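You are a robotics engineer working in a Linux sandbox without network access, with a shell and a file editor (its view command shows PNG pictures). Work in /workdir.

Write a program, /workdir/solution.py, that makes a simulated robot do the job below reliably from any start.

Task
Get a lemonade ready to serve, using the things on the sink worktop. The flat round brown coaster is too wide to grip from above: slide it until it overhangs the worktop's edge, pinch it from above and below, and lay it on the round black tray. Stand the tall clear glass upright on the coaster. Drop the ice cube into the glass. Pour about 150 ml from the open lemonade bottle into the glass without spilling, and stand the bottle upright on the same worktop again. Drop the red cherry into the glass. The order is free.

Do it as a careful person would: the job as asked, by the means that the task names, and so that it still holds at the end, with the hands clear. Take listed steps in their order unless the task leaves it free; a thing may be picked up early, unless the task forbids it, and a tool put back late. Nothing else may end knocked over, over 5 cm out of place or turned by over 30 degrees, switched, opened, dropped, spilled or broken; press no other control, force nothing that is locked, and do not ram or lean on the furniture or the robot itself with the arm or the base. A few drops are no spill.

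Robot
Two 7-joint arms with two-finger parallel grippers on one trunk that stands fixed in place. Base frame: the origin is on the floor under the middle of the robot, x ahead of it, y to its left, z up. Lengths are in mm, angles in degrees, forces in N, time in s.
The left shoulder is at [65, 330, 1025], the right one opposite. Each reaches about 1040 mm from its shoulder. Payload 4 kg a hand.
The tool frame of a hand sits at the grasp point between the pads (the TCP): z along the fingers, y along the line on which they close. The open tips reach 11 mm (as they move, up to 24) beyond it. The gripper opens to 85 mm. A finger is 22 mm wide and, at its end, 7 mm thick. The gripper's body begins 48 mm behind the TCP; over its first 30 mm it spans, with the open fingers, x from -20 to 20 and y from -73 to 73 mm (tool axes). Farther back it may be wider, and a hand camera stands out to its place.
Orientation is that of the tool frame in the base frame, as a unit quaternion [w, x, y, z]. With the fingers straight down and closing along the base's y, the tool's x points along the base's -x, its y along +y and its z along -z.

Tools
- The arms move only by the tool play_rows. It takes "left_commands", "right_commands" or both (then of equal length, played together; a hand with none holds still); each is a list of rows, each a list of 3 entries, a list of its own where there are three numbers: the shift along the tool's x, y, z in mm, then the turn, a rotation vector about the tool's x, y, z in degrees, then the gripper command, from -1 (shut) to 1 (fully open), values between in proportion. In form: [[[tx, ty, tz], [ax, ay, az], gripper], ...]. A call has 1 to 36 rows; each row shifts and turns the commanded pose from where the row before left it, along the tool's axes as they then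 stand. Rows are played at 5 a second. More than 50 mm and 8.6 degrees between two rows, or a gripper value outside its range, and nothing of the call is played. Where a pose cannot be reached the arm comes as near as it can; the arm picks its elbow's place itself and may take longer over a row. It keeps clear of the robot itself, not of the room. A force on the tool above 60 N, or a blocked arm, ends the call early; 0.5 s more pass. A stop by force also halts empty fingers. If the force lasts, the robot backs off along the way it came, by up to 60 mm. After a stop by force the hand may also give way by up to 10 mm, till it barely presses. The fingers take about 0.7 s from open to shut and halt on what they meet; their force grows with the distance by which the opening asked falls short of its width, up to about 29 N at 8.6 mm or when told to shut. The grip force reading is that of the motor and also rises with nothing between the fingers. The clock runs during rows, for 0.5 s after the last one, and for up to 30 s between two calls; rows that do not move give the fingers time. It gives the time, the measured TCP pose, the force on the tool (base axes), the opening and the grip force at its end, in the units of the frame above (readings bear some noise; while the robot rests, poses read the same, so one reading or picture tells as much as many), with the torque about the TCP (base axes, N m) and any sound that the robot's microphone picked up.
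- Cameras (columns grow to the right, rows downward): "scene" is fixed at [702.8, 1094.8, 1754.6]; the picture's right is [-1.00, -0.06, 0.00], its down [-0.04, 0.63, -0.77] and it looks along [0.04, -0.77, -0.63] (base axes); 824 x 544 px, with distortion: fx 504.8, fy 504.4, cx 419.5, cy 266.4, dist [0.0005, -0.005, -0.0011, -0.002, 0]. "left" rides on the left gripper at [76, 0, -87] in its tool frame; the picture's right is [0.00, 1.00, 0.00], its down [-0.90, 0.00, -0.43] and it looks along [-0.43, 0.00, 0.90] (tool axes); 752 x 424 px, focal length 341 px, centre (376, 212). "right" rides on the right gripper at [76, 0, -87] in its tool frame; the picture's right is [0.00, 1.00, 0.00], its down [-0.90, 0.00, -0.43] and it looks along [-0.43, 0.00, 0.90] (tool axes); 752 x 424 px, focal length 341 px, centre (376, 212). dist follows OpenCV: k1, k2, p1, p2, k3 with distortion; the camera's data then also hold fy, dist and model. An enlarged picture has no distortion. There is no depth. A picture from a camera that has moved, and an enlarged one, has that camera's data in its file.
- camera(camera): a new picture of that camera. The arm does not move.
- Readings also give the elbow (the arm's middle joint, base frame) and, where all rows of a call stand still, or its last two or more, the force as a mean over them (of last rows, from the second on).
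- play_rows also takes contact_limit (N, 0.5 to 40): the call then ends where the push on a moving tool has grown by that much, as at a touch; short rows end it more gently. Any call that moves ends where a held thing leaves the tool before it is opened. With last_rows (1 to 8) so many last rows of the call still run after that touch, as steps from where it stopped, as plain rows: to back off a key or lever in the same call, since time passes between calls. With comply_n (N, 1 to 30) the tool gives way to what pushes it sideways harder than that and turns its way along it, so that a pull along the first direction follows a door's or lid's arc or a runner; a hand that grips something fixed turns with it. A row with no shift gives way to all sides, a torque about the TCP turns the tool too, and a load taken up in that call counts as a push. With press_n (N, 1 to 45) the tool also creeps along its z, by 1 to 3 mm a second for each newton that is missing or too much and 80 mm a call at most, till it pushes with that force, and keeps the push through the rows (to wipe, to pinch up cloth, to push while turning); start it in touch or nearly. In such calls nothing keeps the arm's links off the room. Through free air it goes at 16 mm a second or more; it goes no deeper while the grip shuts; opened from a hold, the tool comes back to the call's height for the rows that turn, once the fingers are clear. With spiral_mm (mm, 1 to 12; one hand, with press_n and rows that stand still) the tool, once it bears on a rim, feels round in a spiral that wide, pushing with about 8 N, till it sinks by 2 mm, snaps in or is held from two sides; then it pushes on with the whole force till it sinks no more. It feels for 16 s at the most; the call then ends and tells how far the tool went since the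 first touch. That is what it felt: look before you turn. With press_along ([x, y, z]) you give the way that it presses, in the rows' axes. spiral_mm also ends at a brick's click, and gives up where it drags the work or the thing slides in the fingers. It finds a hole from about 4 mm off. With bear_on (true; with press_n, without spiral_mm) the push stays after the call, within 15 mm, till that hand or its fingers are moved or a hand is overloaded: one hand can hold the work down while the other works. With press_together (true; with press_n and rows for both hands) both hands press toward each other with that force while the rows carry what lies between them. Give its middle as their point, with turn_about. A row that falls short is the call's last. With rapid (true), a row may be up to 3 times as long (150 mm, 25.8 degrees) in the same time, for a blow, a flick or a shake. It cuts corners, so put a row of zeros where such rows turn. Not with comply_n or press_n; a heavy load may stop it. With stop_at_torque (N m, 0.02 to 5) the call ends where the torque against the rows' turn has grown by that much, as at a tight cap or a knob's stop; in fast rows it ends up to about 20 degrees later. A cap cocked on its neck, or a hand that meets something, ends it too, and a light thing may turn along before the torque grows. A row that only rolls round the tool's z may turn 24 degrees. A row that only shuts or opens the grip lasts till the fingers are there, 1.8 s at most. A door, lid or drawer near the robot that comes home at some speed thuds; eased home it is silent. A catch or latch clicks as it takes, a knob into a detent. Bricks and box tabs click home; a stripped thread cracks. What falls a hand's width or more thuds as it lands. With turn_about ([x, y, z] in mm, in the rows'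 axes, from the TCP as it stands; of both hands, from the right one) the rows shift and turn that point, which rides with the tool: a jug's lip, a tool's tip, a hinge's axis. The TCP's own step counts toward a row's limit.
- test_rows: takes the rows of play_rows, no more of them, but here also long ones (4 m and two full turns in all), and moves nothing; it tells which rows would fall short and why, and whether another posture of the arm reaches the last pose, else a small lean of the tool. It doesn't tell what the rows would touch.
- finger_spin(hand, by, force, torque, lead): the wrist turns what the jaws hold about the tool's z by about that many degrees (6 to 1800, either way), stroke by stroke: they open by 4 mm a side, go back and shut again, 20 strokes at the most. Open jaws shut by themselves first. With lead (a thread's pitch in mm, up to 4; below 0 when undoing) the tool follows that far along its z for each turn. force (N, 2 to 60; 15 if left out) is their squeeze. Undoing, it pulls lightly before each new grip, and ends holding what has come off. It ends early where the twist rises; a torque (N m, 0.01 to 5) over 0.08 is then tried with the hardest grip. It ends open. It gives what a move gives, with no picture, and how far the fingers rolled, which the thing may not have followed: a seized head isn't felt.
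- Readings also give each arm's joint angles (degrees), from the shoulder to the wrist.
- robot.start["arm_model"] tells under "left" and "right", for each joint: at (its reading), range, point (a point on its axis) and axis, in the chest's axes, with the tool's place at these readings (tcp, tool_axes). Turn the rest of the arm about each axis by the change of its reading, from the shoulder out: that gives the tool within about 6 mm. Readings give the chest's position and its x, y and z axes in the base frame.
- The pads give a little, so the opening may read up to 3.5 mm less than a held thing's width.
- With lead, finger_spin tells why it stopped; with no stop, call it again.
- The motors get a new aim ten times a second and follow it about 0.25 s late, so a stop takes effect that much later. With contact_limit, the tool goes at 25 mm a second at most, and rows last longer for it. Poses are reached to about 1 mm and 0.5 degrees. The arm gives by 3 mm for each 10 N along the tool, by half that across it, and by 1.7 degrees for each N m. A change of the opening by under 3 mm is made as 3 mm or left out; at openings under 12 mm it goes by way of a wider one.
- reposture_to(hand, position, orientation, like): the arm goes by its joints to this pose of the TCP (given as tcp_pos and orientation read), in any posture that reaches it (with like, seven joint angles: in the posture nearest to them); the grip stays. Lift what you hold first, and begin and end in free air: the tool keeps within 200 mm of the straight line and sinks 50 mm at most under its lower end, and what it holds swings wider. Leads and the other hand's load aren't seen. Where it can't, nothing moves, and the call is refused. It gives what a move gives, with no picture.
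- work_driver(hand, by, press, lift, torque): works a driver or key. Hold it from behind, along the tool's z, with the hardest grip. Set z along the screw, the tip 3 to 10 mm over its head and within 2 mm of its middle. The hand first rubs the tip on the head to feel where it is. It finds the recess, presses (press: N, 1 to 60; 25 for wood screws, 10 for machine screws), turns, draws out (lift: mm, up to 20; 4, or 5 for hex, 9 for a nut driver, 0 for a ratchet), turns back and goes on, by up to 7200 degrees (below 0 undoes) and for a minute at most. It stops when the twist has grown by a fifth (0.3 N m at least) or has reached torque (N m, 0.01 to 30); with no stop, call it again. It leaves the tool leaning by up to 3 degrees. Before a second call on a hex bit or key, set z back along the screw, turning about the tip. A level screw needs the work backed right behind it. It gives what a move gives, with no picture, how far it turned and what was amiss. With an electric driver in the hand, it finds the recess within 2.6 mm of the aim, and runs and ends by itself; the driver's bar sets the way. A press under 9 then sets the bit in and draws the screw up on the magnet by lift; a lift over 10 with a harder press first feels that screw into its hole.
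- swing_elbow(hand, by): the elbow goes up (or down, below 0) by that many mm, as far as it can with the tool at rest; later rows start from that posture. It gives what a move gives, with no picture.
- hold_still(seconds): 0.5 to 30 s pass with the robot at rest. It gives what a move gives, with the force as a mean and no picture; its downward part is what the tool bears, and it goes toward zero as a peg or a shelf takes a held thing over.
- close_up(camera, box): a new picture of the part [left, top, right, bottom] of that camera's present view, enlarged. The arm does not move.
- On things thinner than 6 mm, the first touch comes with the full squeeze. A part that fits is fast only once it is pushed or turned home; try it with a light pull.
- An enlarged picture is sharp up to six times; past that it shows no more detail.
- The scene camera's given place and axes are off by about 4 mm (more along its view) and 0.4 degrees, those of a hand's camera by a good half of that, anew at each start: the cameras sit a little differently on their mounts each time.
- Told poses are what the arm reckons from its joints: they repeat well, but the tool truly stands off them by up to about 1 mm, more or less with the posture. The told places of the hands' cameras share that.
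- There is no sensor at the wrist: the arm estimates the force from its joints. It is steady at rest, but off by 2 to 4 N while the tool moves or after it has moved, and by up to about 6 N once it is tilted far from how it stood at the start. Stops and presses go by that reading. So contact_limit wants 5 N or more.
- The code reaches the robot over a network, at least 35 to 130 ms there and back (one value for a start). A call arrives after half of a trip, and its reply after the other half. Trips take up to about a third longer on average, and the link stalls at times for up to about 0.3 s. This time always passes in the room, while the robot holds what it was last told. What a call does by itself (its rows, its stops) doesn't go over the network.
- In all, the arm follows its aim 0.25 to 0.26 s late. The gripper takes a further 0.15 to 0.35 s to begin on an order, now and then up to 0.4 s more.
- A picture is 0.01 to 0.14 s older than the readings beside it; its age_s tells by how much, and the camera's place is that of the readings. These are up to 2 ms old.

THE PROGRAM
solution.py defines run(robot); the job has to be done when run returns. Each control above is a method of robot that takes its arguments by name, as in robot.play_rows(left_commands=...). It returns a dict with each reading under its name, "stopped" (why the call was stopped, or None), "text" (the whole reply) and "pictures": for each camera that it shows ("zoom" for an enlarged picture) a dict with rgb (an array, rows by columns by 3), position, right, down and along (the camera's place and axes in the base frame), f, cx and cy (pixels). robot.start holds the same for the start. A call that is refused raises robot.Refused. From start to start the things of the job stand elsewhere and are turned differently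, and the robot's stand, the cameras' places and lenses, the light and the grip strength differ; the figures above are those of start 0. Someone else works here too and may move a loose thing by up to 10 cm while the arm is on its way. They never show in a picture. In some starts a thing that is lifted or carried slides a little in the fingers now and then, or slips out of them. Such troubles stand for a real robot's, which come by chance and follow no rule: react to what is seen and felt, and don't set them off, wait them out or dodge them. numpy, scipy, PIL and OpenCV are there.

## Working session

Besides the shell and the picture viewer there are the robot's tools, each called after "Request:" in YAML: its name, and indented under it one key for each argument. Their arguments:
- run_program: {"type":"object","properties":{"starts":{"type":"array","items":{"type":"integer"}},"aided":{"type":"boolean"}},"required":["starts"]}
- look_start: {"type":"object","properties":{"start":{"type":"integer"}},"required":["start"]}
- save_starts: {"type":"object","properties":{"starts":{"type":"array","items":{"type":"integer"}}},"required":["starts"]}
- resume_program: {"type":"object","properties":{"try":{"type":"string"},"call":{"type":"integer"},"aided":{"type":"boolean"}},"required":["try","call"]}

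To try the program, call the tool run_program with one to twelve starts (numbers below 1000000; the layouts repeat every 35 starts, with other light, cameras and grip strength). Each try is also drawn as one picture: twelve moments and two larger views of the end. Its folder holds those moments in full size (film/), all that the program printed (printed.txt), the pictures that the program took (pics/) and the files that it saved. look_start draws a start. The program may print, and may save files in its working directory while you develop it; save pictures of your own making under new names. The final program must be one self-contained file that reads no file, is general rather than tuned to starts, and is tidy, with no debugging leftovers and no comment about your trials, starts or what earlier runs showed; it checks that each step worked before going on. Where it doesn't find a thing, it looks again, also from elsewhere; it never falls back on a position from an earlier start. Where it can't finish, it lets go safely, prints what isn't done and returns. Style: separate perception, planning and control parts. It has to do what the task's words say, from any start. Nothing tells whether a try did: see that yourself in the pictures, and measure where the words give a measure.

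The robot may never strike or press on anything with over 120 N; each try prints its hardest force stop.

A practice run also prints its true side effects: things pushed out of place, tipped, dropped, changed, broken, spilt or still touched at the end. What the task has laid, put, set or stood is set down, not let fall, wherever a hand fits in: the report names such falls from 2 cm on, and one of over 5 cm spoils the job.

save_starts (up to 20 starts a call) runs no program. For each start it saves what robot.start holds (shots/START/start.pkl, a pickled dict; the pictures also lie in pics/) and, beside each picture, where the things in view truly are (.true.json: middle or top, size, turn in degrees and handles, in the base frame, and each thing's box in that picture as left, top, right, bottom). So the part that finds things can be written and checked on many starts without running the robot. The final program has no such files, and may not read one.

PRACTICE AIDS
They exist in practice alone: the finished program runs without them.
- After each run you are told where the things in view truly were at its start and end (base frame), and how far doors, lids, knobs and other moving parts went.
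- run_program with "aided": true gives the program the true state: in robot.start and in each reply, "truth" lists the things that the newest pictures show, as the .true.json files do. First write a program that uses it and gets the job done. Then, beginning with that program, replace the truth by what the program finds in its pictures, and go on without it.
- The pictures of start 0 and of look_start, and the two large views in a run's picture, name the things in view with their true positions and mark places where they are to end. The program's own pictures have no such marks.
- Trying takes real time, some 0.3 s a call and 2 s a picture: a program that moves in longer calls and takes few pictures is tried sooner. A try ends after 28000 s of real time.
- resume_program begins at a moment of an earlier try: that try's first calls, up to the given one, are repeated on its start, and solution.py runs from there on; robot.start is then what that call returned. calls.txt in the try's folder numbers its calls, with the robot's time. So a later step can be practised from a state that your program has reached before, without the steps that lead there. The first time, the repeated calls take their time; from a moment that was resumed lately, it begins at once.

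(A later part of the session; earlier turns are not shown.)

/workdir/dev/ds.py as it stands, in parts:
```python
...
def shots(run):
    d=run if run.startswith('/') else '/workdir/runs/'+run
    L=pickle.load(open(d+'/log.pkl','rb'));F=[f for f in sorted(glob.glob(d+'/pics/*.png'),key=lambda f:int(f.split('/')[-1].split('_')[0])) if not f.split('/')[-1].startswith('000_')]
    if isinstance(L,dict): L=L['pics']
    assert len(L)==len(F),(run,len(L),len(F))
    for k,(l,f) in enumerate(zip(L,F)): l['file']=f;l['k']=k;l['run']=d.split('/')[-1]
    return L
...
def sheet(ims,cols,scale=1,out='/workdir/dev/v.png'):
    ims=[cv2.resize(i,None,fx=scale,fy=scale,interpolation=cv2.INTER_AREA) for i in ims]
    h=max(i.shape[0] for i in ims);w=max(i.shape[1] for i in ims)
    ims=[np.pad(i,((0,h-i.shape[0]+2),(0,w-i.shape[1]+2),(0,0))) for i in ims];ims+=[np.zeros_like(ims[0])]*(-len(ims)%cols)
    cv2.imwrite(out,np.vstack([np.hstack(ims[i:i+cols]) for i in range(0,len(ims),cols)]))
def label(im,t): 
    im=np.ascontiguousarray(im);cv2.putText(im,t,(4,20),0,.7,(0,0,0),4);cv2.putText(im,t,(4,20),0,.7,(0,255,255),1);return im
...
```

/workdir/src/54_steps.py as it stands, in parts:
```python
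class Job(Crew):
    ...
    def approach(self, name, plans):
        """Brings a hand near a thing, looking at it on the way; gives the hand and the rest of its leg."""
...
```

```bash
cd /workdir && cat dev/log.py dev/exp3.py dev/ds.py dev/t_pat.py dev/ev.sh dev/lg.sh; ls runs runs/010* | head -60; du -sh runs; df -h /workdir | tail -1
```

```text
# ---------------- dev tail: logging and dataset (perception is the real one) ----------------
import os, pickle, time, traceback
NAMES={'tray':'round tray','coaster':'coaster','glass':'tall glass','ice':'ice cube','bottle':'lemonade bottle','cherry':'cocktail cherry','cap':'lid','spray':'spray bottle','soap':'washing-up liquid','top':'right sink unit worktop'}
TRUE={};LOG=[];T0=time.time();CUR={'tag':'survey'};JOB=[None];EXTRA=[]
def note_truth(reply):
    for t in reply.get('truth',[]):
        for k,v in NAMES.items():
            if t['name']==v:
                if k!='top' and k in TRUE and np.linalg.norm(np.array(t['centre'])-TRUE[k]['centre'])>4 and not (JOB[0] and JOB[0].holder(k)):
                    print('      truth: %s %s -> %s tilt %s'%(k,TRUE[k]['centre'],t['centre'],t['tilt']))
                TRUE[k]=t
def true_foot(k):
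    t=TRUE[k]; return vec(t['centre'],t['foot_top_z'][0] if k!='coaster' else t['centre'][2]-3)
def err(k): return np.round(JOB[0].world.places[k]-true_foot(k)).astype(int).tolist() if k in TRUE else np.round(JOB[0].world.places[k]).tolist()
_call=Link.call
def call(self,tool,**kw):
    t=time.time()
    try: r=_call(self,tool,**kw)
    except Trouble as e:
        print('   REFUSED',tool,e); raise
    note_truth(r); dt=time.time()-t
    if tool in('play_rows','reposture_to','hold_still'):
        side='left' if ('left_commands' in kw or kw.get('hand')=='left') else 'right';k=side+'_'
        rows=kw.get(k+'commands',[])
        extra=[l for l in r['text'].split('\n') if not l.startswith(('left_','right_','chest','clock','stops so far')) and 'joints allow' not in l]
        print(f"{time.time()-T0:5.0f}r {dt:4.1f} {r['clock']:6.1f} {side[0]} {tool[:4]}{len(rows):3d}",[round(x) for x in r[k+'tcp_pos']],'F',[round(x) for x in r[k+'wrist_force']],'w',r[k+'gripper_width'],round(r[k+'finger_force'],1),'q',[round(x) for x in r[k+'joint angles']],(r['stopped'] or '')[:110],str(extra or '')[:150])
    elif tool=='test_rows':
        if 'fall short' in r['text']: print('   test_rows:',r['text'][:200])
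    else:
        p=next(iter(r['pictures'].values()));J=JOB[0]
        LOG.append(dict(tag=CUR['tag'],tool=tool,camera=kw['camera'],position=np.array(p['position']),f=p['f'],cx=p['cx'],truth={k:dict(v) for k,v in TRUE.items()},shown=[t['name'] for t in r.get('truth',[])],clock=self.clock,
            hands={s:(h.measured.p,h.measured.R,h.width,h.hold.name if h.hold else None,h.posture) for s,h in J.hands.items()},eyes={s:h.eye for s,h in J.hands.items()},
            holds={s:(h.hold.foot,h.hold.upright) for s,h in J.hands.items() if h.hold},places=dict(J.world.places) if J.world else {},real=dt,**CUR.get('more',{})))
        print(f"{time.time()-T0:5.0f}r {dt:4.1f}        pic {len(LOG)-1} {tool} {kw['camera']} {CUR['tag']}")
    return r
Link.call=call
def wrap_(owner,name):
    def deco(f):
        old=getattr(owner,name) if owner else globals()[name]
        new=lambda *a,**k: f(old,*a,**k)
        setattr(owner,name,new) if owner else globals().__setitem__(name,new)
    return deco
@wrap_(None,'sightings')
def _(old,world,name,*a):
    F=old(world,name,*a);S=sorted(F,key=lambda s:-s.score);CUR['s_'+name]=' '.join('%.2f'%s.score for s in S[:1]+[s for s in S if apart(s.place,S[0].place)>15][:1]);return F
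@wrap_(Crew,'look_for')
def _(old,self,name,hand):
    st=[f.name for f in traceback.extract_stack() if f.name not in('_','<lambda>','shift_of')];CUR['tag']=st[-1]+':'+name;was=dict(self.world.places)
    try: return old(self,name,hand)
    finally: print('      look',len(LOG)-2,CUR['tag'],CUR.get('s_'+name),'err',err(name),*['MOVED %s %s err %s'%(k,np.round(v-was[k]),err(k)) for k,v in self.world.places.items() if apart(v,was[k])>15])
@wrap_(Crew,'tour')
def _(old,self,views): CUR['tag']='survey'; return old(self,views)
@wrap_(Crew,'survey')
def _(old,self):
    old(self);w=self.world.worktop
    print('      survey',*['%s %s %s;'%(k,CUR.get('s_'+k,''),err(k)) for k in self.world.places],'top',np.round(w.origin),round(w.azimuth,1),w.right_end,w.left_end,'clutter',[np.round(w.coordinates(c[0])).tolist() for c in self.world.clutter],'eyes',[np.round(h.eye-EYE,1).tolist() for h in self.hands.values()])
@wrap_(None,'novelty')
def _(old,*a): v=old(*a);print('      novelty %.1f'%v);return v
@wrap_(None,'find_neck')
def _(old,picture,pose,hold,sideways):
    s=old(picture,pose,hold,sideways);CUR['neck']='neck %.2f %s'%(s.score,np.round(s.place))
    if sideways: print('      ',len(LOG)-1,CUR['neck'])
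    return s
@wrap_(Pouring,'look')
def _(old,self): CUR['tag']='level';CUR['more']=dict(angle=self.angle,glass=self.glass);return old(self)
@wrap_(Pouring,'serve')
def _(old,self): CUR['tag']='neck';CUR['pouring']=self;return old(self)
@wrap_(Gauge,'scores')
def _(old,self,picture,H):
    a,b=old(self,picture,H);c=a+.5*b;k=c.argmax();CUR['lev']='level %.1f (%.2f %.2f) 2nd %.2f ring %.1f'%(H[k],a[k],b[k],c[abs(H-H[k])>7].max(initial=0),H[a.argmax()]);return a,b
@wrap_(Pouring,'measure')
def _(old,self):
    r=old(self);print('      pour',len(LOG)-1,'t %.1f angle %.1f amount %.0f'%(self.hand.link.clock,self.angle,self.amount),r,CUR.get('lev'),CUR.get('neck'));return r
def run(robot):
    note_truth(robot.start)
    JOB[0]=job=Job(robot)
    try: print('UNDONE',job.work());[f(job) for f in EXTRA]
    except Exception: traceback.print_exc(file=__import__('sys').stdout)
    pickle.dump(LOG,open('log.pkl','wb'))
N=int(os.getcwd().split('start')[-1]) if 'start' in os.getcwd() else 0
ORDER=[0,2,3,5,8,10,12,13,15,26,27,32]
K=ORDER.index(N) if N in ORDER else 0
GRIPS['cherry']=([17.5,18.5,16.5,19.,18.,17.][K%6],13,23);print('cherry opening',GRIPS['cherry'])
def side_look(job):
    h=job.view(job.world.places['glass']+UP*75,0,25,320);job.link.call('hold_still',seconds=3);job.look_for('glass',h)
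if N in(2,13):
    @wrap_(Job,'steps')
    def _(old,self):
        s=old(self);w=lambda t:(*t[:3],lambda:(t[3](),side_look(self)))
        return s[:2]+[s[4],w(s[5]),w(s[2]),w(s[3])]
@wrap_(Job,'shift_of')
def _(old,self,name,hand):
    r=old(self,name,hand)
    if name=='glass' and hand.hold and hand.hold.name=='ice':
        p=hand.pose;hand.move([p.moved(unit(vec(p.R[:,2],0))*75-UP*15)],SLOW);hand.move([p],STEADY)
        after=self.look_for('glass',hand);print('      control:');novelty(r[1],after,self.world.places['glass'])
    return r
Job.make_sure_of_drop=lambda self,name: print('      would make sure')
"""Dataset of the pictures taken in aided runs."""
import sys,glob,pickle,json,cv2,numpy as np; sys.path.insert(0,'/workdir'); sys.path.insert(0,'/workdir/dev')
def shots(run):
    d=run if run.startswith('/') else '/workdir/runs/'+run
    L=pickle.load(open(d+'/log.pkl','rb'));F=[f for f in sorted(glob.glob(d+'/pics/*.png'),key=lambda f:int(f.split('/')[-1].split('_')[0])) if not f.split('/')[-1].startswith('000_')]
    if isinstance(L,dict): L=L['pics']
    assert len(L)==len(F),(run,len(L),len(F))
    for k,(l,f) in enumerate(zip(L,F)): l['file']=f;l['k']=k;l['run']=d.split('/')[-1]
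    return L
def data(l):
    d=json.load(open(l['file'][:-4]+'.json'));d['rgb']=cv2.imread(l['file'])[...,::-1].copy();return d
def sheet(ims,cols,scale=1,out='/workdir/dev/v.png'):
    ims=[cv2.resize(i,None,fx=scale,fy=scale,interpolation=cv2.INTER_AREA) for i in ims]
    h=max(i.shape[0] for i in ims);w=max(i.shape[1] for i in ims)
    ims=[np.pad(i,((0,h-i.shape[0]+2),(0,w-i.shape[1]+2),(0,0))) for i in ims];ims+=[np.zeros_like(ims[0])]*(-len(ims)%cols)
    cv2.imwrite(out,np.vstack([np.hstack(ims[i:i+cols]) for i in range(0,len(ims),cols)]))
def label(im,t): 
    im=np.ascontiguousarray(im);cv2.putText(im,t,(4,20),0,.7,(0,0,0),4);cv2.putText(im,t,(4,20),0,.7,(0,255,255),1);return im
if __name__=='__main__':
    L=shots(sys.argv[1]);ks=[int(k) for k in sys.argv[4:]]
    sheet([label(cv2.imread(L[k]['file']),'%d %s'%(k,L[k]['tag'])) for k in ks],int(sys.argv[2]),float(sys.argv[3]))
import sys,time,glob;sys.path.insert(0,'dev')
from ds import *
from solution import *
from t_plan import true_world
def pic(l):
    hid=[]
    if l['camera'] in l['hands']:
        p,R,w,h,q=l['hands'][l['camera']];pose=Pose(p,R)
        fingers=[finger_parts(w,s) for s in (1,-1)]
        hid=[np.vstack(pair) for parts in fingers for pair in zip(parts,parts[1:3])]+[np.vstack([parts[2],parts[2]-UP*25]) for parts in fingers]
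        hid=[pose.place(x) for x in hid]
    return Picture(data(l),hid)
def foot(l,k):
    t=l['truth'][k];return vec(t['centre'],t['foot_top_z'][0] if k!='coaster' else t['centre'][2]-3)
if __name__=='__main__':
  for run in sys.argv[1:]:
    L=shots(run);S=[l for l in L if l['tag']=='survey' and l['camera']!='scene'];P=[pic(l) for l in S]
    W=true_world(int(run.split('start')[1])%35);w=W.worktop
    G=grid(w.at(300,0),650,6);A=w.margin(G)>-20
    for name in PATTERNS:
        t=time.time();tr=foot(S[-1],name) if name in S[-1]['truth'] else W.places[name]
        C=candidates(PATTERNS[name],P,G,6,A,8);t1=time.time()-t
        F=[sharpen(PATTERNS[name],P,c,6,2.0) for c in C]
        print(run,name,'%.1f %.1fs'%(t1,time.time()-t),' '.join('%.2f(%d)'%(f.score,apart(f.place,tr)) for f in F),np.round(max(F,key=lambda f:f.score).place-tr,1),flush=True)
#!/bin/bash
# dev/ev.sh RUN START : events only
grep -v -E '^ +[0-9]+r ' /workdir/runs/$1_start$2/printed.txt | sed -e 's/^ *//' | cut -c1-${3:-170}
#!/bin/bash
# dev/lg.sh RUN START [width]
grep -v ' pic ' /workdir/runs/$1_start$2/printed.txt | sed -e 's/stopped in row \([0-9]*\) ([a-z]* hand): the force on the tool changed.*/TOUCH r\1/' -e 's/^ *[0-9]*r *[0-9.]* //' -e 's/, /,/g' | cut -c1-${3:-150}
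runs:
003_start0
004_start0
005_start0
006_start0
007_start0
008_start0
009_start1
009_start17
009_start4
009_start6
010_start0
010_start10
010_start12
010_start13
010_start15
010_start2
010_start26
010_start27
010_start3
010_start32
010_start5
010_start8

runs/010_start0:
pics
printed.txt
solution.py

runs/010_start10:
calls.txt
film
film.png
log.pkl
pics
printed.txt
solution.py

runs/010_start12:
calls.txt
film
film.png
log.pkl
pics
printed.txt
solution.py

runs/010_start13:
pics
printed.txt
solution.py

runs/010_start15:
calls.txt
film
film.png
log.pkl
pics
printed.txt
solution.py
485M	runs
/dev/vda        252G  2.1G   80G   3% /
```

```bash
cd /workdir
dev/ev.sh 010 10 200 | head -120
```

```text
cherry opening (17.0, 13, 23)
survey tray  [4, 3, 0]; bottle 0.57 0.22 [1, 0, 0]; coaster 0.63 0.45 [1, 1, 0]; cherry 0.71 0.17 [1, 0, 0]; cap 0.68 0.16 [850.0, 350.0, 910.0]; glass 0.73 0.41 [3, -1, 0]; ice 0.43 0.35 [-2, 1, 0]; 
look 19 approach:glass 0.80 0.46 err [1, -5, 0]
look 21 approach:glass 0.84 0.45 err [0, -3, 0]
look 23 stand:glass 0.79 0.30 err [5, -2, 0]
While trying to lay the coaster on the tray: the glass was in the way.
look 25 approach:coaster 0.72 0.01 err [-1, 1, 0]
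look 27 approach:coaster 0.72 0.05 err [-1, 1, 0]
truth: coaster [632.0, -512.0, 913.0] -> [495.0, -483.0, 913.0] tilt 0
look 29 draw_coaster_to_edge:coaster 0.73 0.00 err [0, 1, 0]
look 31 approach:coaster 0.52 0.02 err [3, 2, 0]
look 33 lay_coaster:tray 0.76 0.20 err [-2, 3, 0]
truth: coaster [734.0, 9.0, 949.0] -> [731.0, 6.0, 944.0] tilt 35
truth: coaster [731.0, 6.0, 944.0] -> [713.0, -9.0, 924.0] tilt 8
truth: tray [720.0, 0.0, 922.0] -> [707.0, -11.0, 922.0] tilt 0
truth: coaster [713.0, -9.0, 924.0] -> [714.0, -8.0, 917.0] tilt 0
look 35 lay_coaster:coaster 0.39 0.05 err [4, 11, 0]
While trying to lay the coaster on the tray: the coaster is not in sight.
look 37 relocate:coaster 0.58 0.04 err [0, -1, 0]
look 39 approach:glass 0.78 0.29 err [8, 0, 0]
look 41 approach:glass 0.78 0.24 err [5, 0, 0]
look 43 stand:coaster 0.38 0.23 err [0, -1, 0]
While trying to stand the glass on the coaster: the coaster is not in sight.
look 45 relocate:coaster 0.70 0.05 err [0, 1, 0]
look 47 stand:coaster 0.40 0.22 err [0, -1, 0]
look 49 stand:glass 0.73 0.23 err [4, -2, 0]
look 51 approach:ice 0.70 0.49 err [0, 0, 0]
look 53 approach:ice 0.71 0.47 err [0, 1, 0]
truth: ice [731.0, 302.0, 922.0] -> [686.0, 343.0, 922.0] tilt 0
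While trying to drop the ice into the glass: the fingers shut to 0 mm and did not hold the ice.
look 55 approach:ice 0.48 0.38 err [1, 2, 0] MOVED ice [-44.  41.   0.] err [1, 2, 0]
While trying to drop the ice into the glass: the ice or something near it is not where it was.
look 57 approach:ice 0.77 0.38 err [0, 1, 0]
look 59 approach:ice 0.73 0.46 err [0, 1, 0]
look 61 drop:glass 0.70 0.27 err [-1, 1, 0]
look 63 drop:glass 0.67 0.27 err [-1, 1, 0]
control:
novelty 12.6
truth: ice [707.0, -8.0, 1094.0] -> [715.0, -10.0, 946.0] tilt 0
look 65 drop:glass 0.70 0.27 err [-1, 1, 0]
novelty 5.8
look 67 approach:cherry 0.78 0.08 err [3, 4, 0]
look 69 approach:cherry 0.77 0.08 err [2, 3, 0]
look 71 drop:glass 0.72 0.26 err [1, -1, 0]
truth: ice [715.0, -10.0, 946.0] -> [719.0, -12.0, 946.0] tilt 0
truth: cherry [706.0, -10.0, 1094.0] -> [694.0, -5.0, 945.0] tilt 172
look 73 drop:glass 0.70 0.27 err [-1, -1, 0]
novelty 11.4
look 75 approach:bottle 0.68 0.38 err [0, 0, 0]
look 77 approach:bottle 0.70 0.37 err [0, 0, 0]
look 79 pour:glass 0.76 0.29 err [0, -1, 0]
81 neck 0.61 [4. 1. 2.]
82 neck 0.61 [ 0.  0. -2.]
pour 84 t 398.2 angle 62.0 amount 0 False level 123.0 (-0.01 0.00) 2nd 0.00 ring 123.0 neck 0.55 [ 0.  0. -1.]
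pour 85 t 400.2 angle 64.0 amount 0 False level 126.0 (-0.01 0.01) 2nd 0.00 ring 124.5 neck 0.56 [ 0.  0. -1.]
pour 86 t 402.2 angle 66.0 amount 0 False level 124.5 (-0.01 0.00) 2nd 0.00 ring 125.5 neck 0.56 [ 0.  0. -1.]
pour 87 t 404.0 angle 68.0 amount 0 False level 129.0 (-0.01 0.01) 2nd 0.00 ring 125.5 neck 0.53 [ 0.  0. -1.]
pour 88 t 406.1 angle 70.0 amount 0 False level 127.5 (-0.01 0.01) 2nd 0.00 ring 125.5 neck 0.53 [ 0.  0. -1.]
pour 89 t 408.2 angle 72.0 amount 0 False level 124.5 (-0.01 0.01) 2nd 0.00 ring 125.5 neck 0.51 [ 0.  0. -1.]
pour 90 t 410.0 angle 74.0 amount 0 False level 129.5 (-0.01 0.02) 2nd 0.00 ring 125.5 neck 0.51 [ 0.  0. -1.]
pour 91 t 412.1 angle 76.0 amount 0 False level 127.5 (-0.01 0.02) 2nd 0.00 ring 125.5 neck 0.48 [ 0.  0. -2.]
pour 92 t 414.1 angle 78.0 amount 0 False level 126.0 (-0.00 0.01) 2nd 0.00 ring 126.0 neck 0.45 [ 0.  0. -2.]
pour 93 t 415.9 angle 80.0 amount 0 False level 127.0 (-0.00 0.01) 2nd 0.00 ring 126.0 neck 0.49 [ 0.  0. -2.]
pour 94 t 418.0 angle 82.0 amount 3 True level 19.0 (0.29 0.50) 2nd 0.41 ring 19.0 neck 0.44 [ 0.  0. -3.]
pour 95 t 422.8 angle 84.0 amount 22 True level 27.0 (0.31 0.81) 2nd 0.67 ring 37.5 neck 0.46 [ 0.  0. -3.]
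truth: ice [719.0, -12.0, 946.0] -> [715.0, -15.0, 952.0] tilt 2
pour 96 t 424.7 angle 85.7 amount 84 True level 52.5 (0.49 0.80) 2nd 0.66 ring 52.5 neck 0.50 [ 0.  0. -2.]
truth: ice [714.0, -15.0, 954.0] -> [714.0, -16.0, 959.0] tilt 5
pour 97 t 424.7 angle 85.8 amount 94 True level 56.5 (0.47 0.79) 2nd 0.56 ring 57.0 neck 0.49 [ 0.  0. -2.]
truth: ice [714.0, -16.0, 959.0] -> [711.0, -17.0, 963.0] tilt 2
pour 98 t 424.7 angle 85.4 amount 103 True level 60.0 (0.47 0.77) 2nd 0.51 ring 59.5 neck 0.50 [ 0.  0. -2.]
truth: ice [711.0, -17.0, 963.0] -> [704.0, -15.0, 969.0] tilt 1
pour 99 t 427.7 angle 84.7 amount 110 True level 63.0 (0.56 0.87) 2nd 0.63 ring 63.0 neck 0.51 [ 0.  0. -3.]
pour 100 t 429.7 angle 85.9 amount 108 True level 62.0 (0.77 0.89) 2nd 0.21 ring 62.0 neck 0.50 [ 0.  0. -3.]
truth: ice [704.0, -16.0, 967.0] -> [718.0, -11.0, 974.0] tilt 7
pour 101 t 431.6 angle 87.9 amount 116 True level 65.0 (0.59 0.69) 2nd 0.78 ring 65.5 neck 0.49 [ 0.  0. -3.]
truth: ice [718.0, -11.0, 977.0] -> [718.0, -11.0, 985.0] tilt 6
pour 102 t 433.2 angle 88.7 amount 96 True level 57.0 (0.45 0.69) 2nd 0.45 ring 57.0 neck 0.48 [ 0.  0. -2.]
truth: ice [718.0, -11.0, 987.0] -> [718.0, -11.0, 999.0] tilt 6
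pour 103 t 435.4 angle 90.7 amount 96 False level 53.5 (0.21 0.27) 2nd 0.34 ring 52.5 neck 0.47 [ 0.  0. -2.]
pour 104 t 435.4 angle 90.7 amount 205 True level 100.0 (0.49 0.15) 2nd 0.34 ring 99.5 neck 0.48 [ 0.  0. -2.]
truth: ice [718.0, -11.0, 1006.0] -> [719.0, -11.0, 1014.0] tilt 6
pour 105 t 442.0 angle 60.0 amount 219 True level 105.5 (0.52 -0.12) 2nd 0.16 ring 106.0 neck 0.54 [ 0.  0. -1.]
look 106 stand:bottle 0.65 0.37 err [-1, 1, 0]
UNDONE []
```

```bash
cd /workdir && dev/ev.sh 010 2 200 | head -120; cat runs/010_start2/calls.txt | head -20
```

```text
cherry opening (18.5, 13, 23)
survey tray  [-3, -3, 0]; bottle 0.59 0.21 [2, -2, 0]; coaster 0.70 0.41 [-4, 0, 0]; cherry 0.77 0.23 [-3, -1, 0]; cap 0.77 0.17 [950.0, 398.0, 910.0]; glass 0.65 0.31 [-6, 0, 0]; ice 0.51 0.48 [523, 
look 19 approach:coaster 0.72 0.07 err [-3, 0, 0]
look 21 approach:coaster 0.66 0.10 err [-1, 0, 0]
truth: coaster [724.0, -350.0, 913.0] -> [590.0, -348.0, 913.0] tilt 0
look 23 draw_coaster_to_edge:coaster 0.67 0.00 err [-1, 0, 0]
look 25 approach:coaster 0.69 0.04 err [-1, 0, 0]
look 27 lay_coaster:tray 0.32 0.17 err [-5, -1, 0]
truth: coaster [832.0, 58.0, 949.0] -> [829.0, 56.0, 945.0] tilt 35
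truth: coaster [829.0, 56.0, 945.0] -> [825.0, 53.0, 917.0] tilt 0
look 29 lay_coaster:coaster 0.64 0.01 err [-2, -1, 0]
look 31 approach:glass 0.74 0.23 err [-4, 0, 0]
look 33 approach:glass 0.80 0.21 err [-4, 0, 0]
look 35 stand:coaster 0.39 0.28 err [-2, -1, 0]
While trying to stand the glass on the coaster: the coaster is not in sight.
look 37 relocate:coaster 0.60 0.04 err [-2, -2, 0]
look 39 stand:coaster 0.39 0.27 err [-6, -1, 0]
look 41 stand:glass 0.63 0.30 err [-6, -3, 0]
test_rows: left hand would fall short: row 3 (row 3: joint 5 at its end (1 is at the shoulder); short by 40.0 mm and 0.0 degrees; another posture of the arm reaches the last pose)
look 43 approach:bottle 0.66 0.17 err [2, -1, 0]
look 45 approach:bottle 0.67 0.17 err [0, -1, 0]
look 47 pour:glass 0.59 0.29 err [-9, -5, 0]
49 neck 0.58 [ 1.  0. -4.]
50 neck 0.62 [ 2.  0. -3.]
pour 52 t 279.1 angle 62.0 amount 0 False level 126.0 (0.00 0.01) 2nd 0.00 ring 125.5 neck 0.29 [ 0.  0. -2.]
pour 53 t 281.2 angle 64.0 amount 0 False level 19.5 (-0.00 0.01) 2nd 0.00 ring 125.5 neck 0.29 [ 0.  0. -1.]
pour 54 t 282.9 angle 66.0 amount 0 False level 23.0 (-0.01 0.01) 2nd 0.00 ring 23.0 neck 0.26 [ 0.  0. -1.]
pour 55 t 284.9 angle 68.0 amount 0 False level 23.0 (0.00 -0.00) 2nd 0.00 ring 23.0 neck 0.15 [ 0.  0. -1.]
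pour 56 t 286.8 angle 70.0 amount 0 False level 23.0 (0.02 -0.01) 2nd 0.00 ring 23.0 neck 0.09 [  0.   0. -24.]
pour 57 t 288.8 angle 72.0 amount 0 False level 16.5 (-0.01 0.02) 2nd 0.00 ring 125.5 neck 0.09 [  0.   0. -22.]
pour 58 t 290.5 angle 74.0 amount 0 False level 20.0 (-0.01 0.01) 2nd 0.00 ring 19.5 neck 0.11 [  0.   0. -23.]
pour 59 t 292.5 angle 76.0 amount 0 False level 16.0 (-0.00 0.01) 2nd 0.00 ring 16.0 neck 0.08 [  0.   0. -21.]
pour 60 t 296.1 angle 78.0 amount 0 False level 16.0 (-0.00 0.03) 2nd 0.00 ring 22.5 neck 0.10 [  0.   0. -21.]
pour 61 t 298.2 angle 80.0 amount 0 False level 20.5 (0.01 0.02) 2nd 0.00 ring 19.5 neck 0.11 [  0.   0. -19.]
pour 62 t 299.9 angle 82.0 amount 0 False level 22.0 (0.00 0.04) 2nd 0.01 ring 22.0 neck 0.08 [  0.   0. -19.]
pour 63 t 302.0 angle 84.0 amount 27 True level 25.5 (0.50 0.82) 2nd 0.25 ring 25.5 neck 0.12 [  0.   0. -18.]
pour 64 t 304.0 angle 86.0 amount 63 True level 40.0 (0.59 0.78) 2nd 0.49 ring 40.0 neck 0.04 [  0.   0. -14.]
pour 65 t 305.6 angle 86.7 amount 97 True level 54.0 (0.57 0.76) 2nd 0.53 ring 54.0 neck 0.08 [  0.   0. -15.]
pour 66 t 305.6 angle 87.0 amount 105 True level 57.0 (0.61 0.79) 2nd 0.59 ring 56.5 neck 0.06 [  0.   0. -14.]
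pour 67 t 305.6 angle 86.8 amount 111 True level 59.5 (0.66 0.81) 2nd 0.57 ring 59.5 neck 0.07 [  0.   0. -15.]
pour 68 t 308.4 angle 86.3 amount 125 True level 65.0 (0.59 0.89) 2nd 0.59 ring 65.0 neck 0.10 [  0.   0. -16.]
pour 69 t 312.4 angle 86.7 amount 126 True level 65.5 (0.69 0.89) 2nd 0.34 ring 65.5 neck 0.09 [  0.   0. -16.]
pour 70 t 314.1 angle 87.9 amount 133 True level 68.5 (0.64 0.88) 2nd 0.30 ring 68.5 neck 0.07 [  0.   0. -15.]
pour 71 t 314.1 angle 88.2 amount 140 True level 71.0 (0.49 0.86) 2nd 0.38 ring 71.0 neck 0.08 [  0.   0. -15.]
pour 72 t 314.1 angle 88.2 amount 146 True level 73.5 (0.50 0.88) 2nd 0.56 ring 73.5 neck 0.08 [  0.   0. -15.]
pour 73 t 320.7 angle 60.0 amount 146 True level 73.5 (0.46 0.88) 2nd 0.54 ring 73.5 neck 0.36 [ 0.  0. -1.]
look 74 stand:bottle 0.63 0.25 err [0, -1, 0]
look 76 side_look:glass 0.63 0.46 err [4, -1, 0]
While trying to drop the ice into the glass: no way was found to take the ice.
While trying to drop the ice into the glass: no way was found to take the ice.
While trying to drop the ice into the glass: no way was found to take the ice.
While trying to drop the ice into the glass: no way was found to take the ice.
While trying to drop the ice into the glass: no way was found to take the ice.
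While trying to drop the ice into the glass: no way was found to take the ice.
While trying to drop the ice into the glass: no way was found to take the ice.
While trying to drop the ice into the glass: no way was found to take the ice.
look 78 approach:cherry 0.79 0.08 err [-2, -1, 0]
look 80 approach:cherry 0.78 0.05 err [-1, -1, 0]
look 82 drop:glass 0.65 0.34 err [-3, -1, 0]
truth: cherry [818.0, 54.0, 1094.0] -> [826.0, 69.0, 949.0] tilt 82
truth: cherry [826.0, 69.0, 949.0] -> [829.0, 68.0, 943.0] tilt 100
look 84 drop:glass 0.66 0.37 err [-3, -1, 0]
novelty 9.1
look 86 side_look:glass 0.64 0.52 err [4, -1, 0]
UNDONE ['drop the ice into the glass']
1 1.4 s camera
2 2.1 s camera
3 2.4 s camera
4 14.2 s reposture_to
5 14.9 s play_rows
6 27.0 s reposture_to
7 27.9 s play_rows
8 28.0 s test_rows
9 28.1 s camera
10 28.2 s close_up
11 28.5 s test_rows
12 30.0 s play_rows
13 30.1 s test_rows
14 30.1 s camera
15 30.3 s close_up
16 30.6 s test_rows
17 31.6 s play_rows
18 31.6 s test_rows
19 31.7 s camera
20 32.0 s close_up
```

```bash
cd /workdir && export OMP_NUM_THREADS=1 OPENBLAS_NUM_THREADS=1 && cat > dev/t_crop2.py <<'E'
import sys;sys.path.insert(0,'dev')
from ds import *
L=shots(sys.argv[1]);cols=int(sys.argv[2]);sc=float(sys.argv[3]);x0,x1=[float(v) for v in sys.argv[4].split(',')]
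ims=[]
for k in map(int,sys.argv[5:]):
    im=cv2.imread(L[k]['file']);w=im.shape[1];ims.append(label(im[:,int(x0*w):int(x1*w)],str(k)))
sheet(ims,cols,sc)
E
python3 dev/t_crop2.py 010_start10 6 1 0.35,0.65 83 94 95 96 98 99 100 101 102 103 104 105; sed -n '/^2[0-9][0-9] /p' runs/010_start10/calls.txt | tail -32 | tr '\n' ';'
```

```text
251 421.1 s close_up;252 422.8 s play_rows;253 423.1 s close_up;254 424.7 s play_rows;255 425.0 s close_up;256 425.6 s close_up;257 426.2 s close_up;258 427.7 s play_rows;259 428.1 s close_up;260 429.7 s play_rows;261 430.0 s close_up;262 431.6 s play_rows;263 431.9 s close_up;264 433.2 s play_rows;265 433.5 s close_up;266 435.4 s play_rows;267 435.7 s close_up;268 436.4 s close_up;269 439.7 s play_rows;270 442.0 s hold_still;271 443.7 s close_up;272 448.2 s play_rows;273 448.6 s test_rows;274 452.9 s play_rows;275 453.5 s test_rows;276 458.5 s play_rows;277 459.6 s play_rows;278 463.6 s play_rows;279 466.0 s play_rows;280 469.5 s play_rows;281 469.8 s camera;282 470.3 s close_up;
```

View /workdir/dev/v.png

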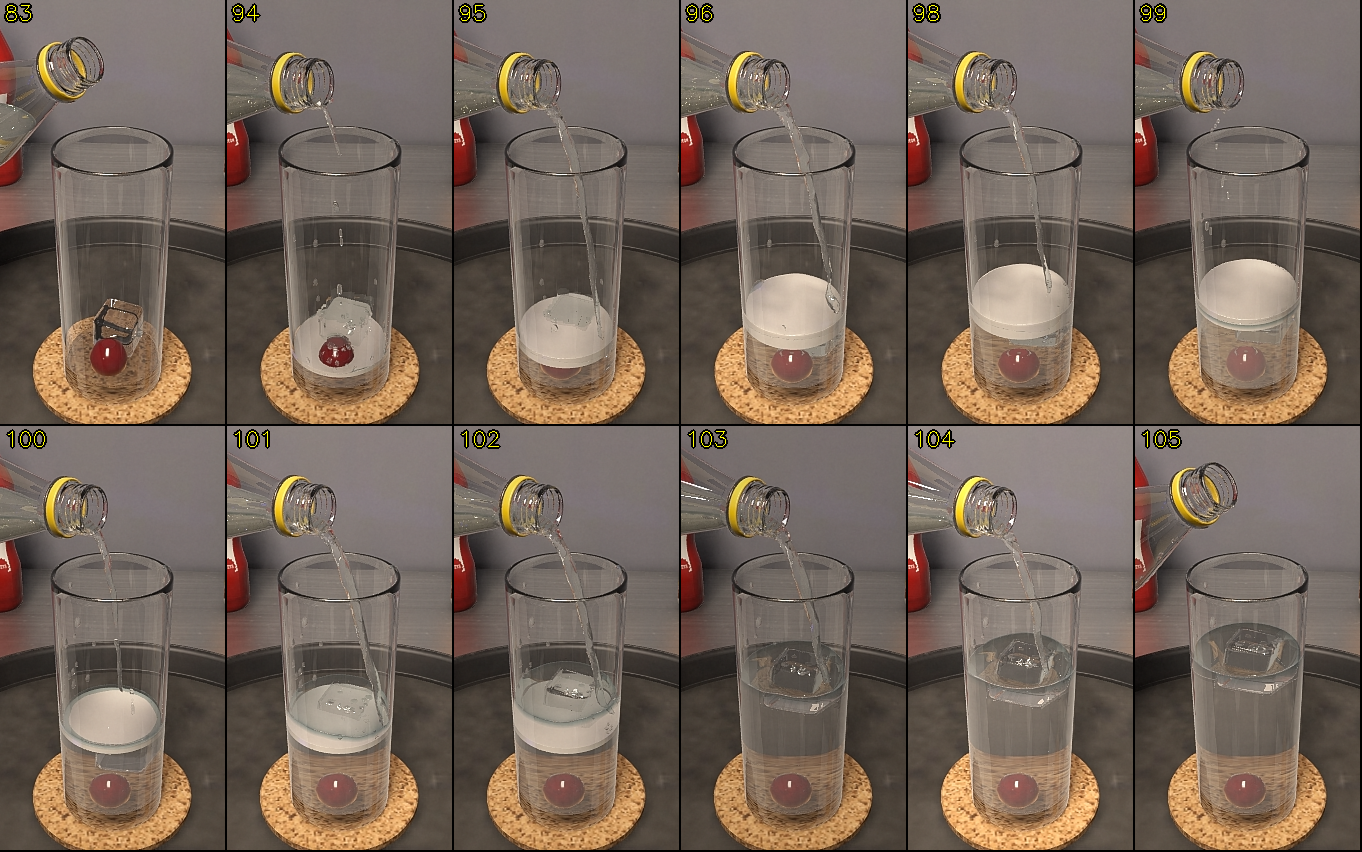

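```bash
cd /workdir && export OMP_NUM_THREADS=1 OPENBLAS_NUM_THREADS=1 && dev/ev.sh 010 12 200 | grep -E 'pour|truth: ice' | cut -c1-110 | grep -v 'amount 0 '; dev/ev.sh 010 12 200 | tail -30 | grep -v pour; python3 - <<'E'
import sys;sys.path.insert(0,'dev')
from ds import *
ims=[]
L=shots('010_start2')
for k in (51,63,65,68,70,73,77,87):
    im=cv2.imread(L[k]['file']);w=im.shape[1];ims.append(label(im[:,int(.35*w):int(.65*w)],'2:%d'%k))
L=shots('010_start12');K=[l['k'] for l in L if l['tag']=='level'];print(K)
sheet(ims,8,1)
E
```

```text
look 117 pour:glass 0.76 0.30 err [0, -1, 0]
pour 132 t 581.9 angle 82.0 amount 14 True level 20.0 (0.42 0.82) 2nd 0.25 ring 19.5 neck 0.38 [ 0. -0. -1.]
pour 133 t 583.8 angle 84.0 amount 29 True level 26.0 (0.50 0.80) 2nd 0.40 ring 26.0 neck 0.35 [ 0. -0. -1.]
pour 134 t 585.7 angle 85.4 amount 65 True level 41.0 (0.55 0.83) 2nd 0.69 ring 41.0 neck 0.38 [ 0. -0. -1.]
pour 135 t 587.5 angle 86.1 amount 91 True level 51.5 (0.53 0.86) 2nd 0.72 ring 51.5 neck 0.40 [ 0. -0. -1.]
pour 136 t 589.3 angle 86.8 amount 114 True level 61.0 (0.49 0.84) 2nd 0.85 ring 61.0 neck 0.36 [ 0. -0. -1.]
pour 137 t 589.3 angle 87.0 amount 119 True level 63.0 (0.58 0.85) 2nd 0.76 ring 63.0 neck 0.38 [ 0. -0. -1.]
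pour 138 t 589.3 angle 86.9 amount 125 True level 65.0 (0.56 0.83) 2nd 0.78 ring 65.0 neck 0.38 [ 0. -0. -1.]
pour 139 t 592.4 angle 86.4 amount 132 True level 68.0 (0.55 0.83) 2nd 0.76 ring 68.0 neck 0.42 [ 0. -0. -1.]
pour 140 t 594.1 angle 87.0 amount 135 True level 69.0 (0.43 0.91) 2nd 0.81 ring 62.5 neck 0.41 [ 0. -0. -1.]
pour 141 t 596.5 angle 87.7 amount 154 True level 76.5 (0.48 0.85) 2nd 0.82 ring 68.0 neck 0.43 [ 0. -0. -1.]
pour 142 t 602.1 angle 60.0 amount 154 False level 77.0 (0.15 0.17) 2nd 0.09 ring 77.0 neck 0.35 [0. 0. 1.]
pour 143 t 610.4 angle 60.0 amount 154 False level 77.0 (0.15 0.17) 2nd 0.09 ring 77.0 neck 0.40 [0. 0. 1.]
pour 144 t 618.2 angle 60.0 amount 154 False level 76.5 (0.14 0.20) 2nd 0.09 ring 77.0 neck 0.45 [0. 0. 0.]
look 113 approach:bottle 0.68 0.19 err [-2, -2, 0]
look 115 approach:bottle 0.70 0.21 err [-1, -1, 0]
119 neck 0.60 [ 2. -1.  1.]
120 neck 0.56 [-2.  1.  2.]
look 145 stand:bottle 0.69 0.25 err [0, -1, 0]
UNDONE ['drop the ice into the glass', 'drop the cherry into the glass']
[121, 122, 123, 124, 125, 126, 127, 128, 129, 130, 131, 132, 133, 134, 135, 136, 137, 138, 139, 140, 141, 142, 143, 144]
```

View /workdir/dev/v.png

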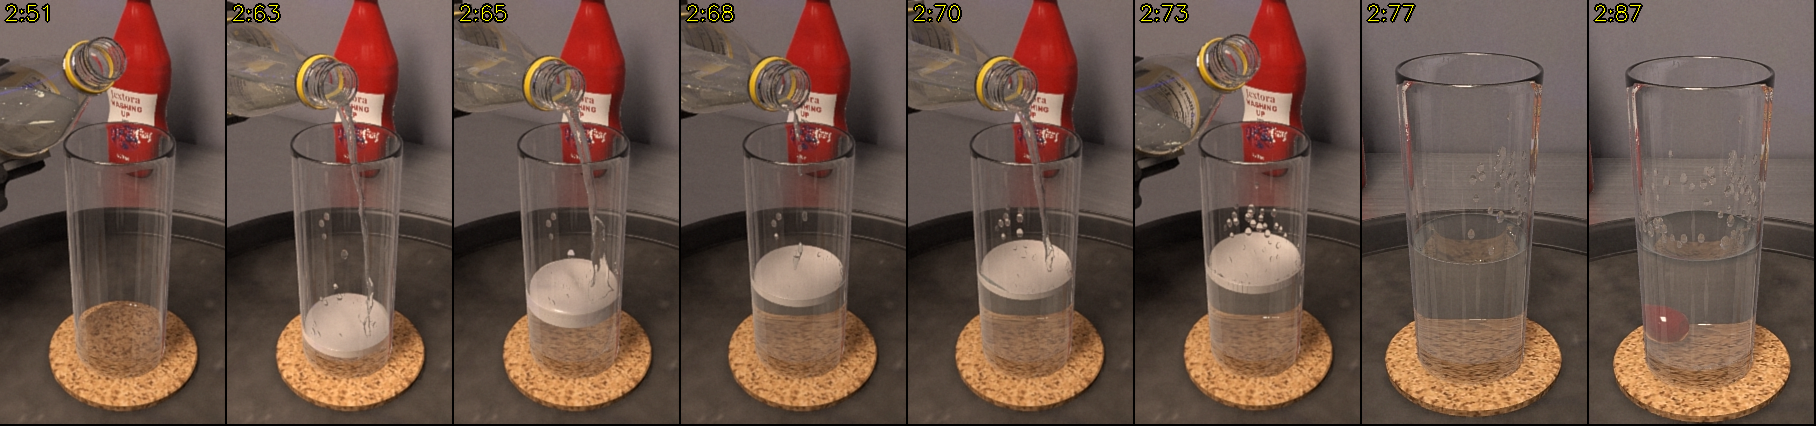

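```bash
cd /workdir && export OMP_NUM_THREADS=1 OPENBLAS_NUM_THREADS=1 && python3 - <<'E'
import sys;sys.path.insert(0,'dev')
from ds import *
ims=[]
def lg(f): return np.log(cv2.GaussianBlur(cv2.imread(f).astype(np.float32),(0,0),1.2)+25)
for run,k0,ks in (('010_start10',83,(93,96,100,101,102,103,105)),('010_start12',121,(131,133,136,140,141,142,144))):
    L=shots(run);a=lg(L[k0]['file'])
    for k in ks:
        d=lg(L[k]['file'])-a;d-=np.median(d,(0,1));w=d.shape[1]
        ims.append(label(np.clip(128+d*400,0,255).astype(np.uint8)[:,int(.35*w):int(.65*w)],str(k)))
sheet(ims,7,1)
E
```

```text
(no output)
```

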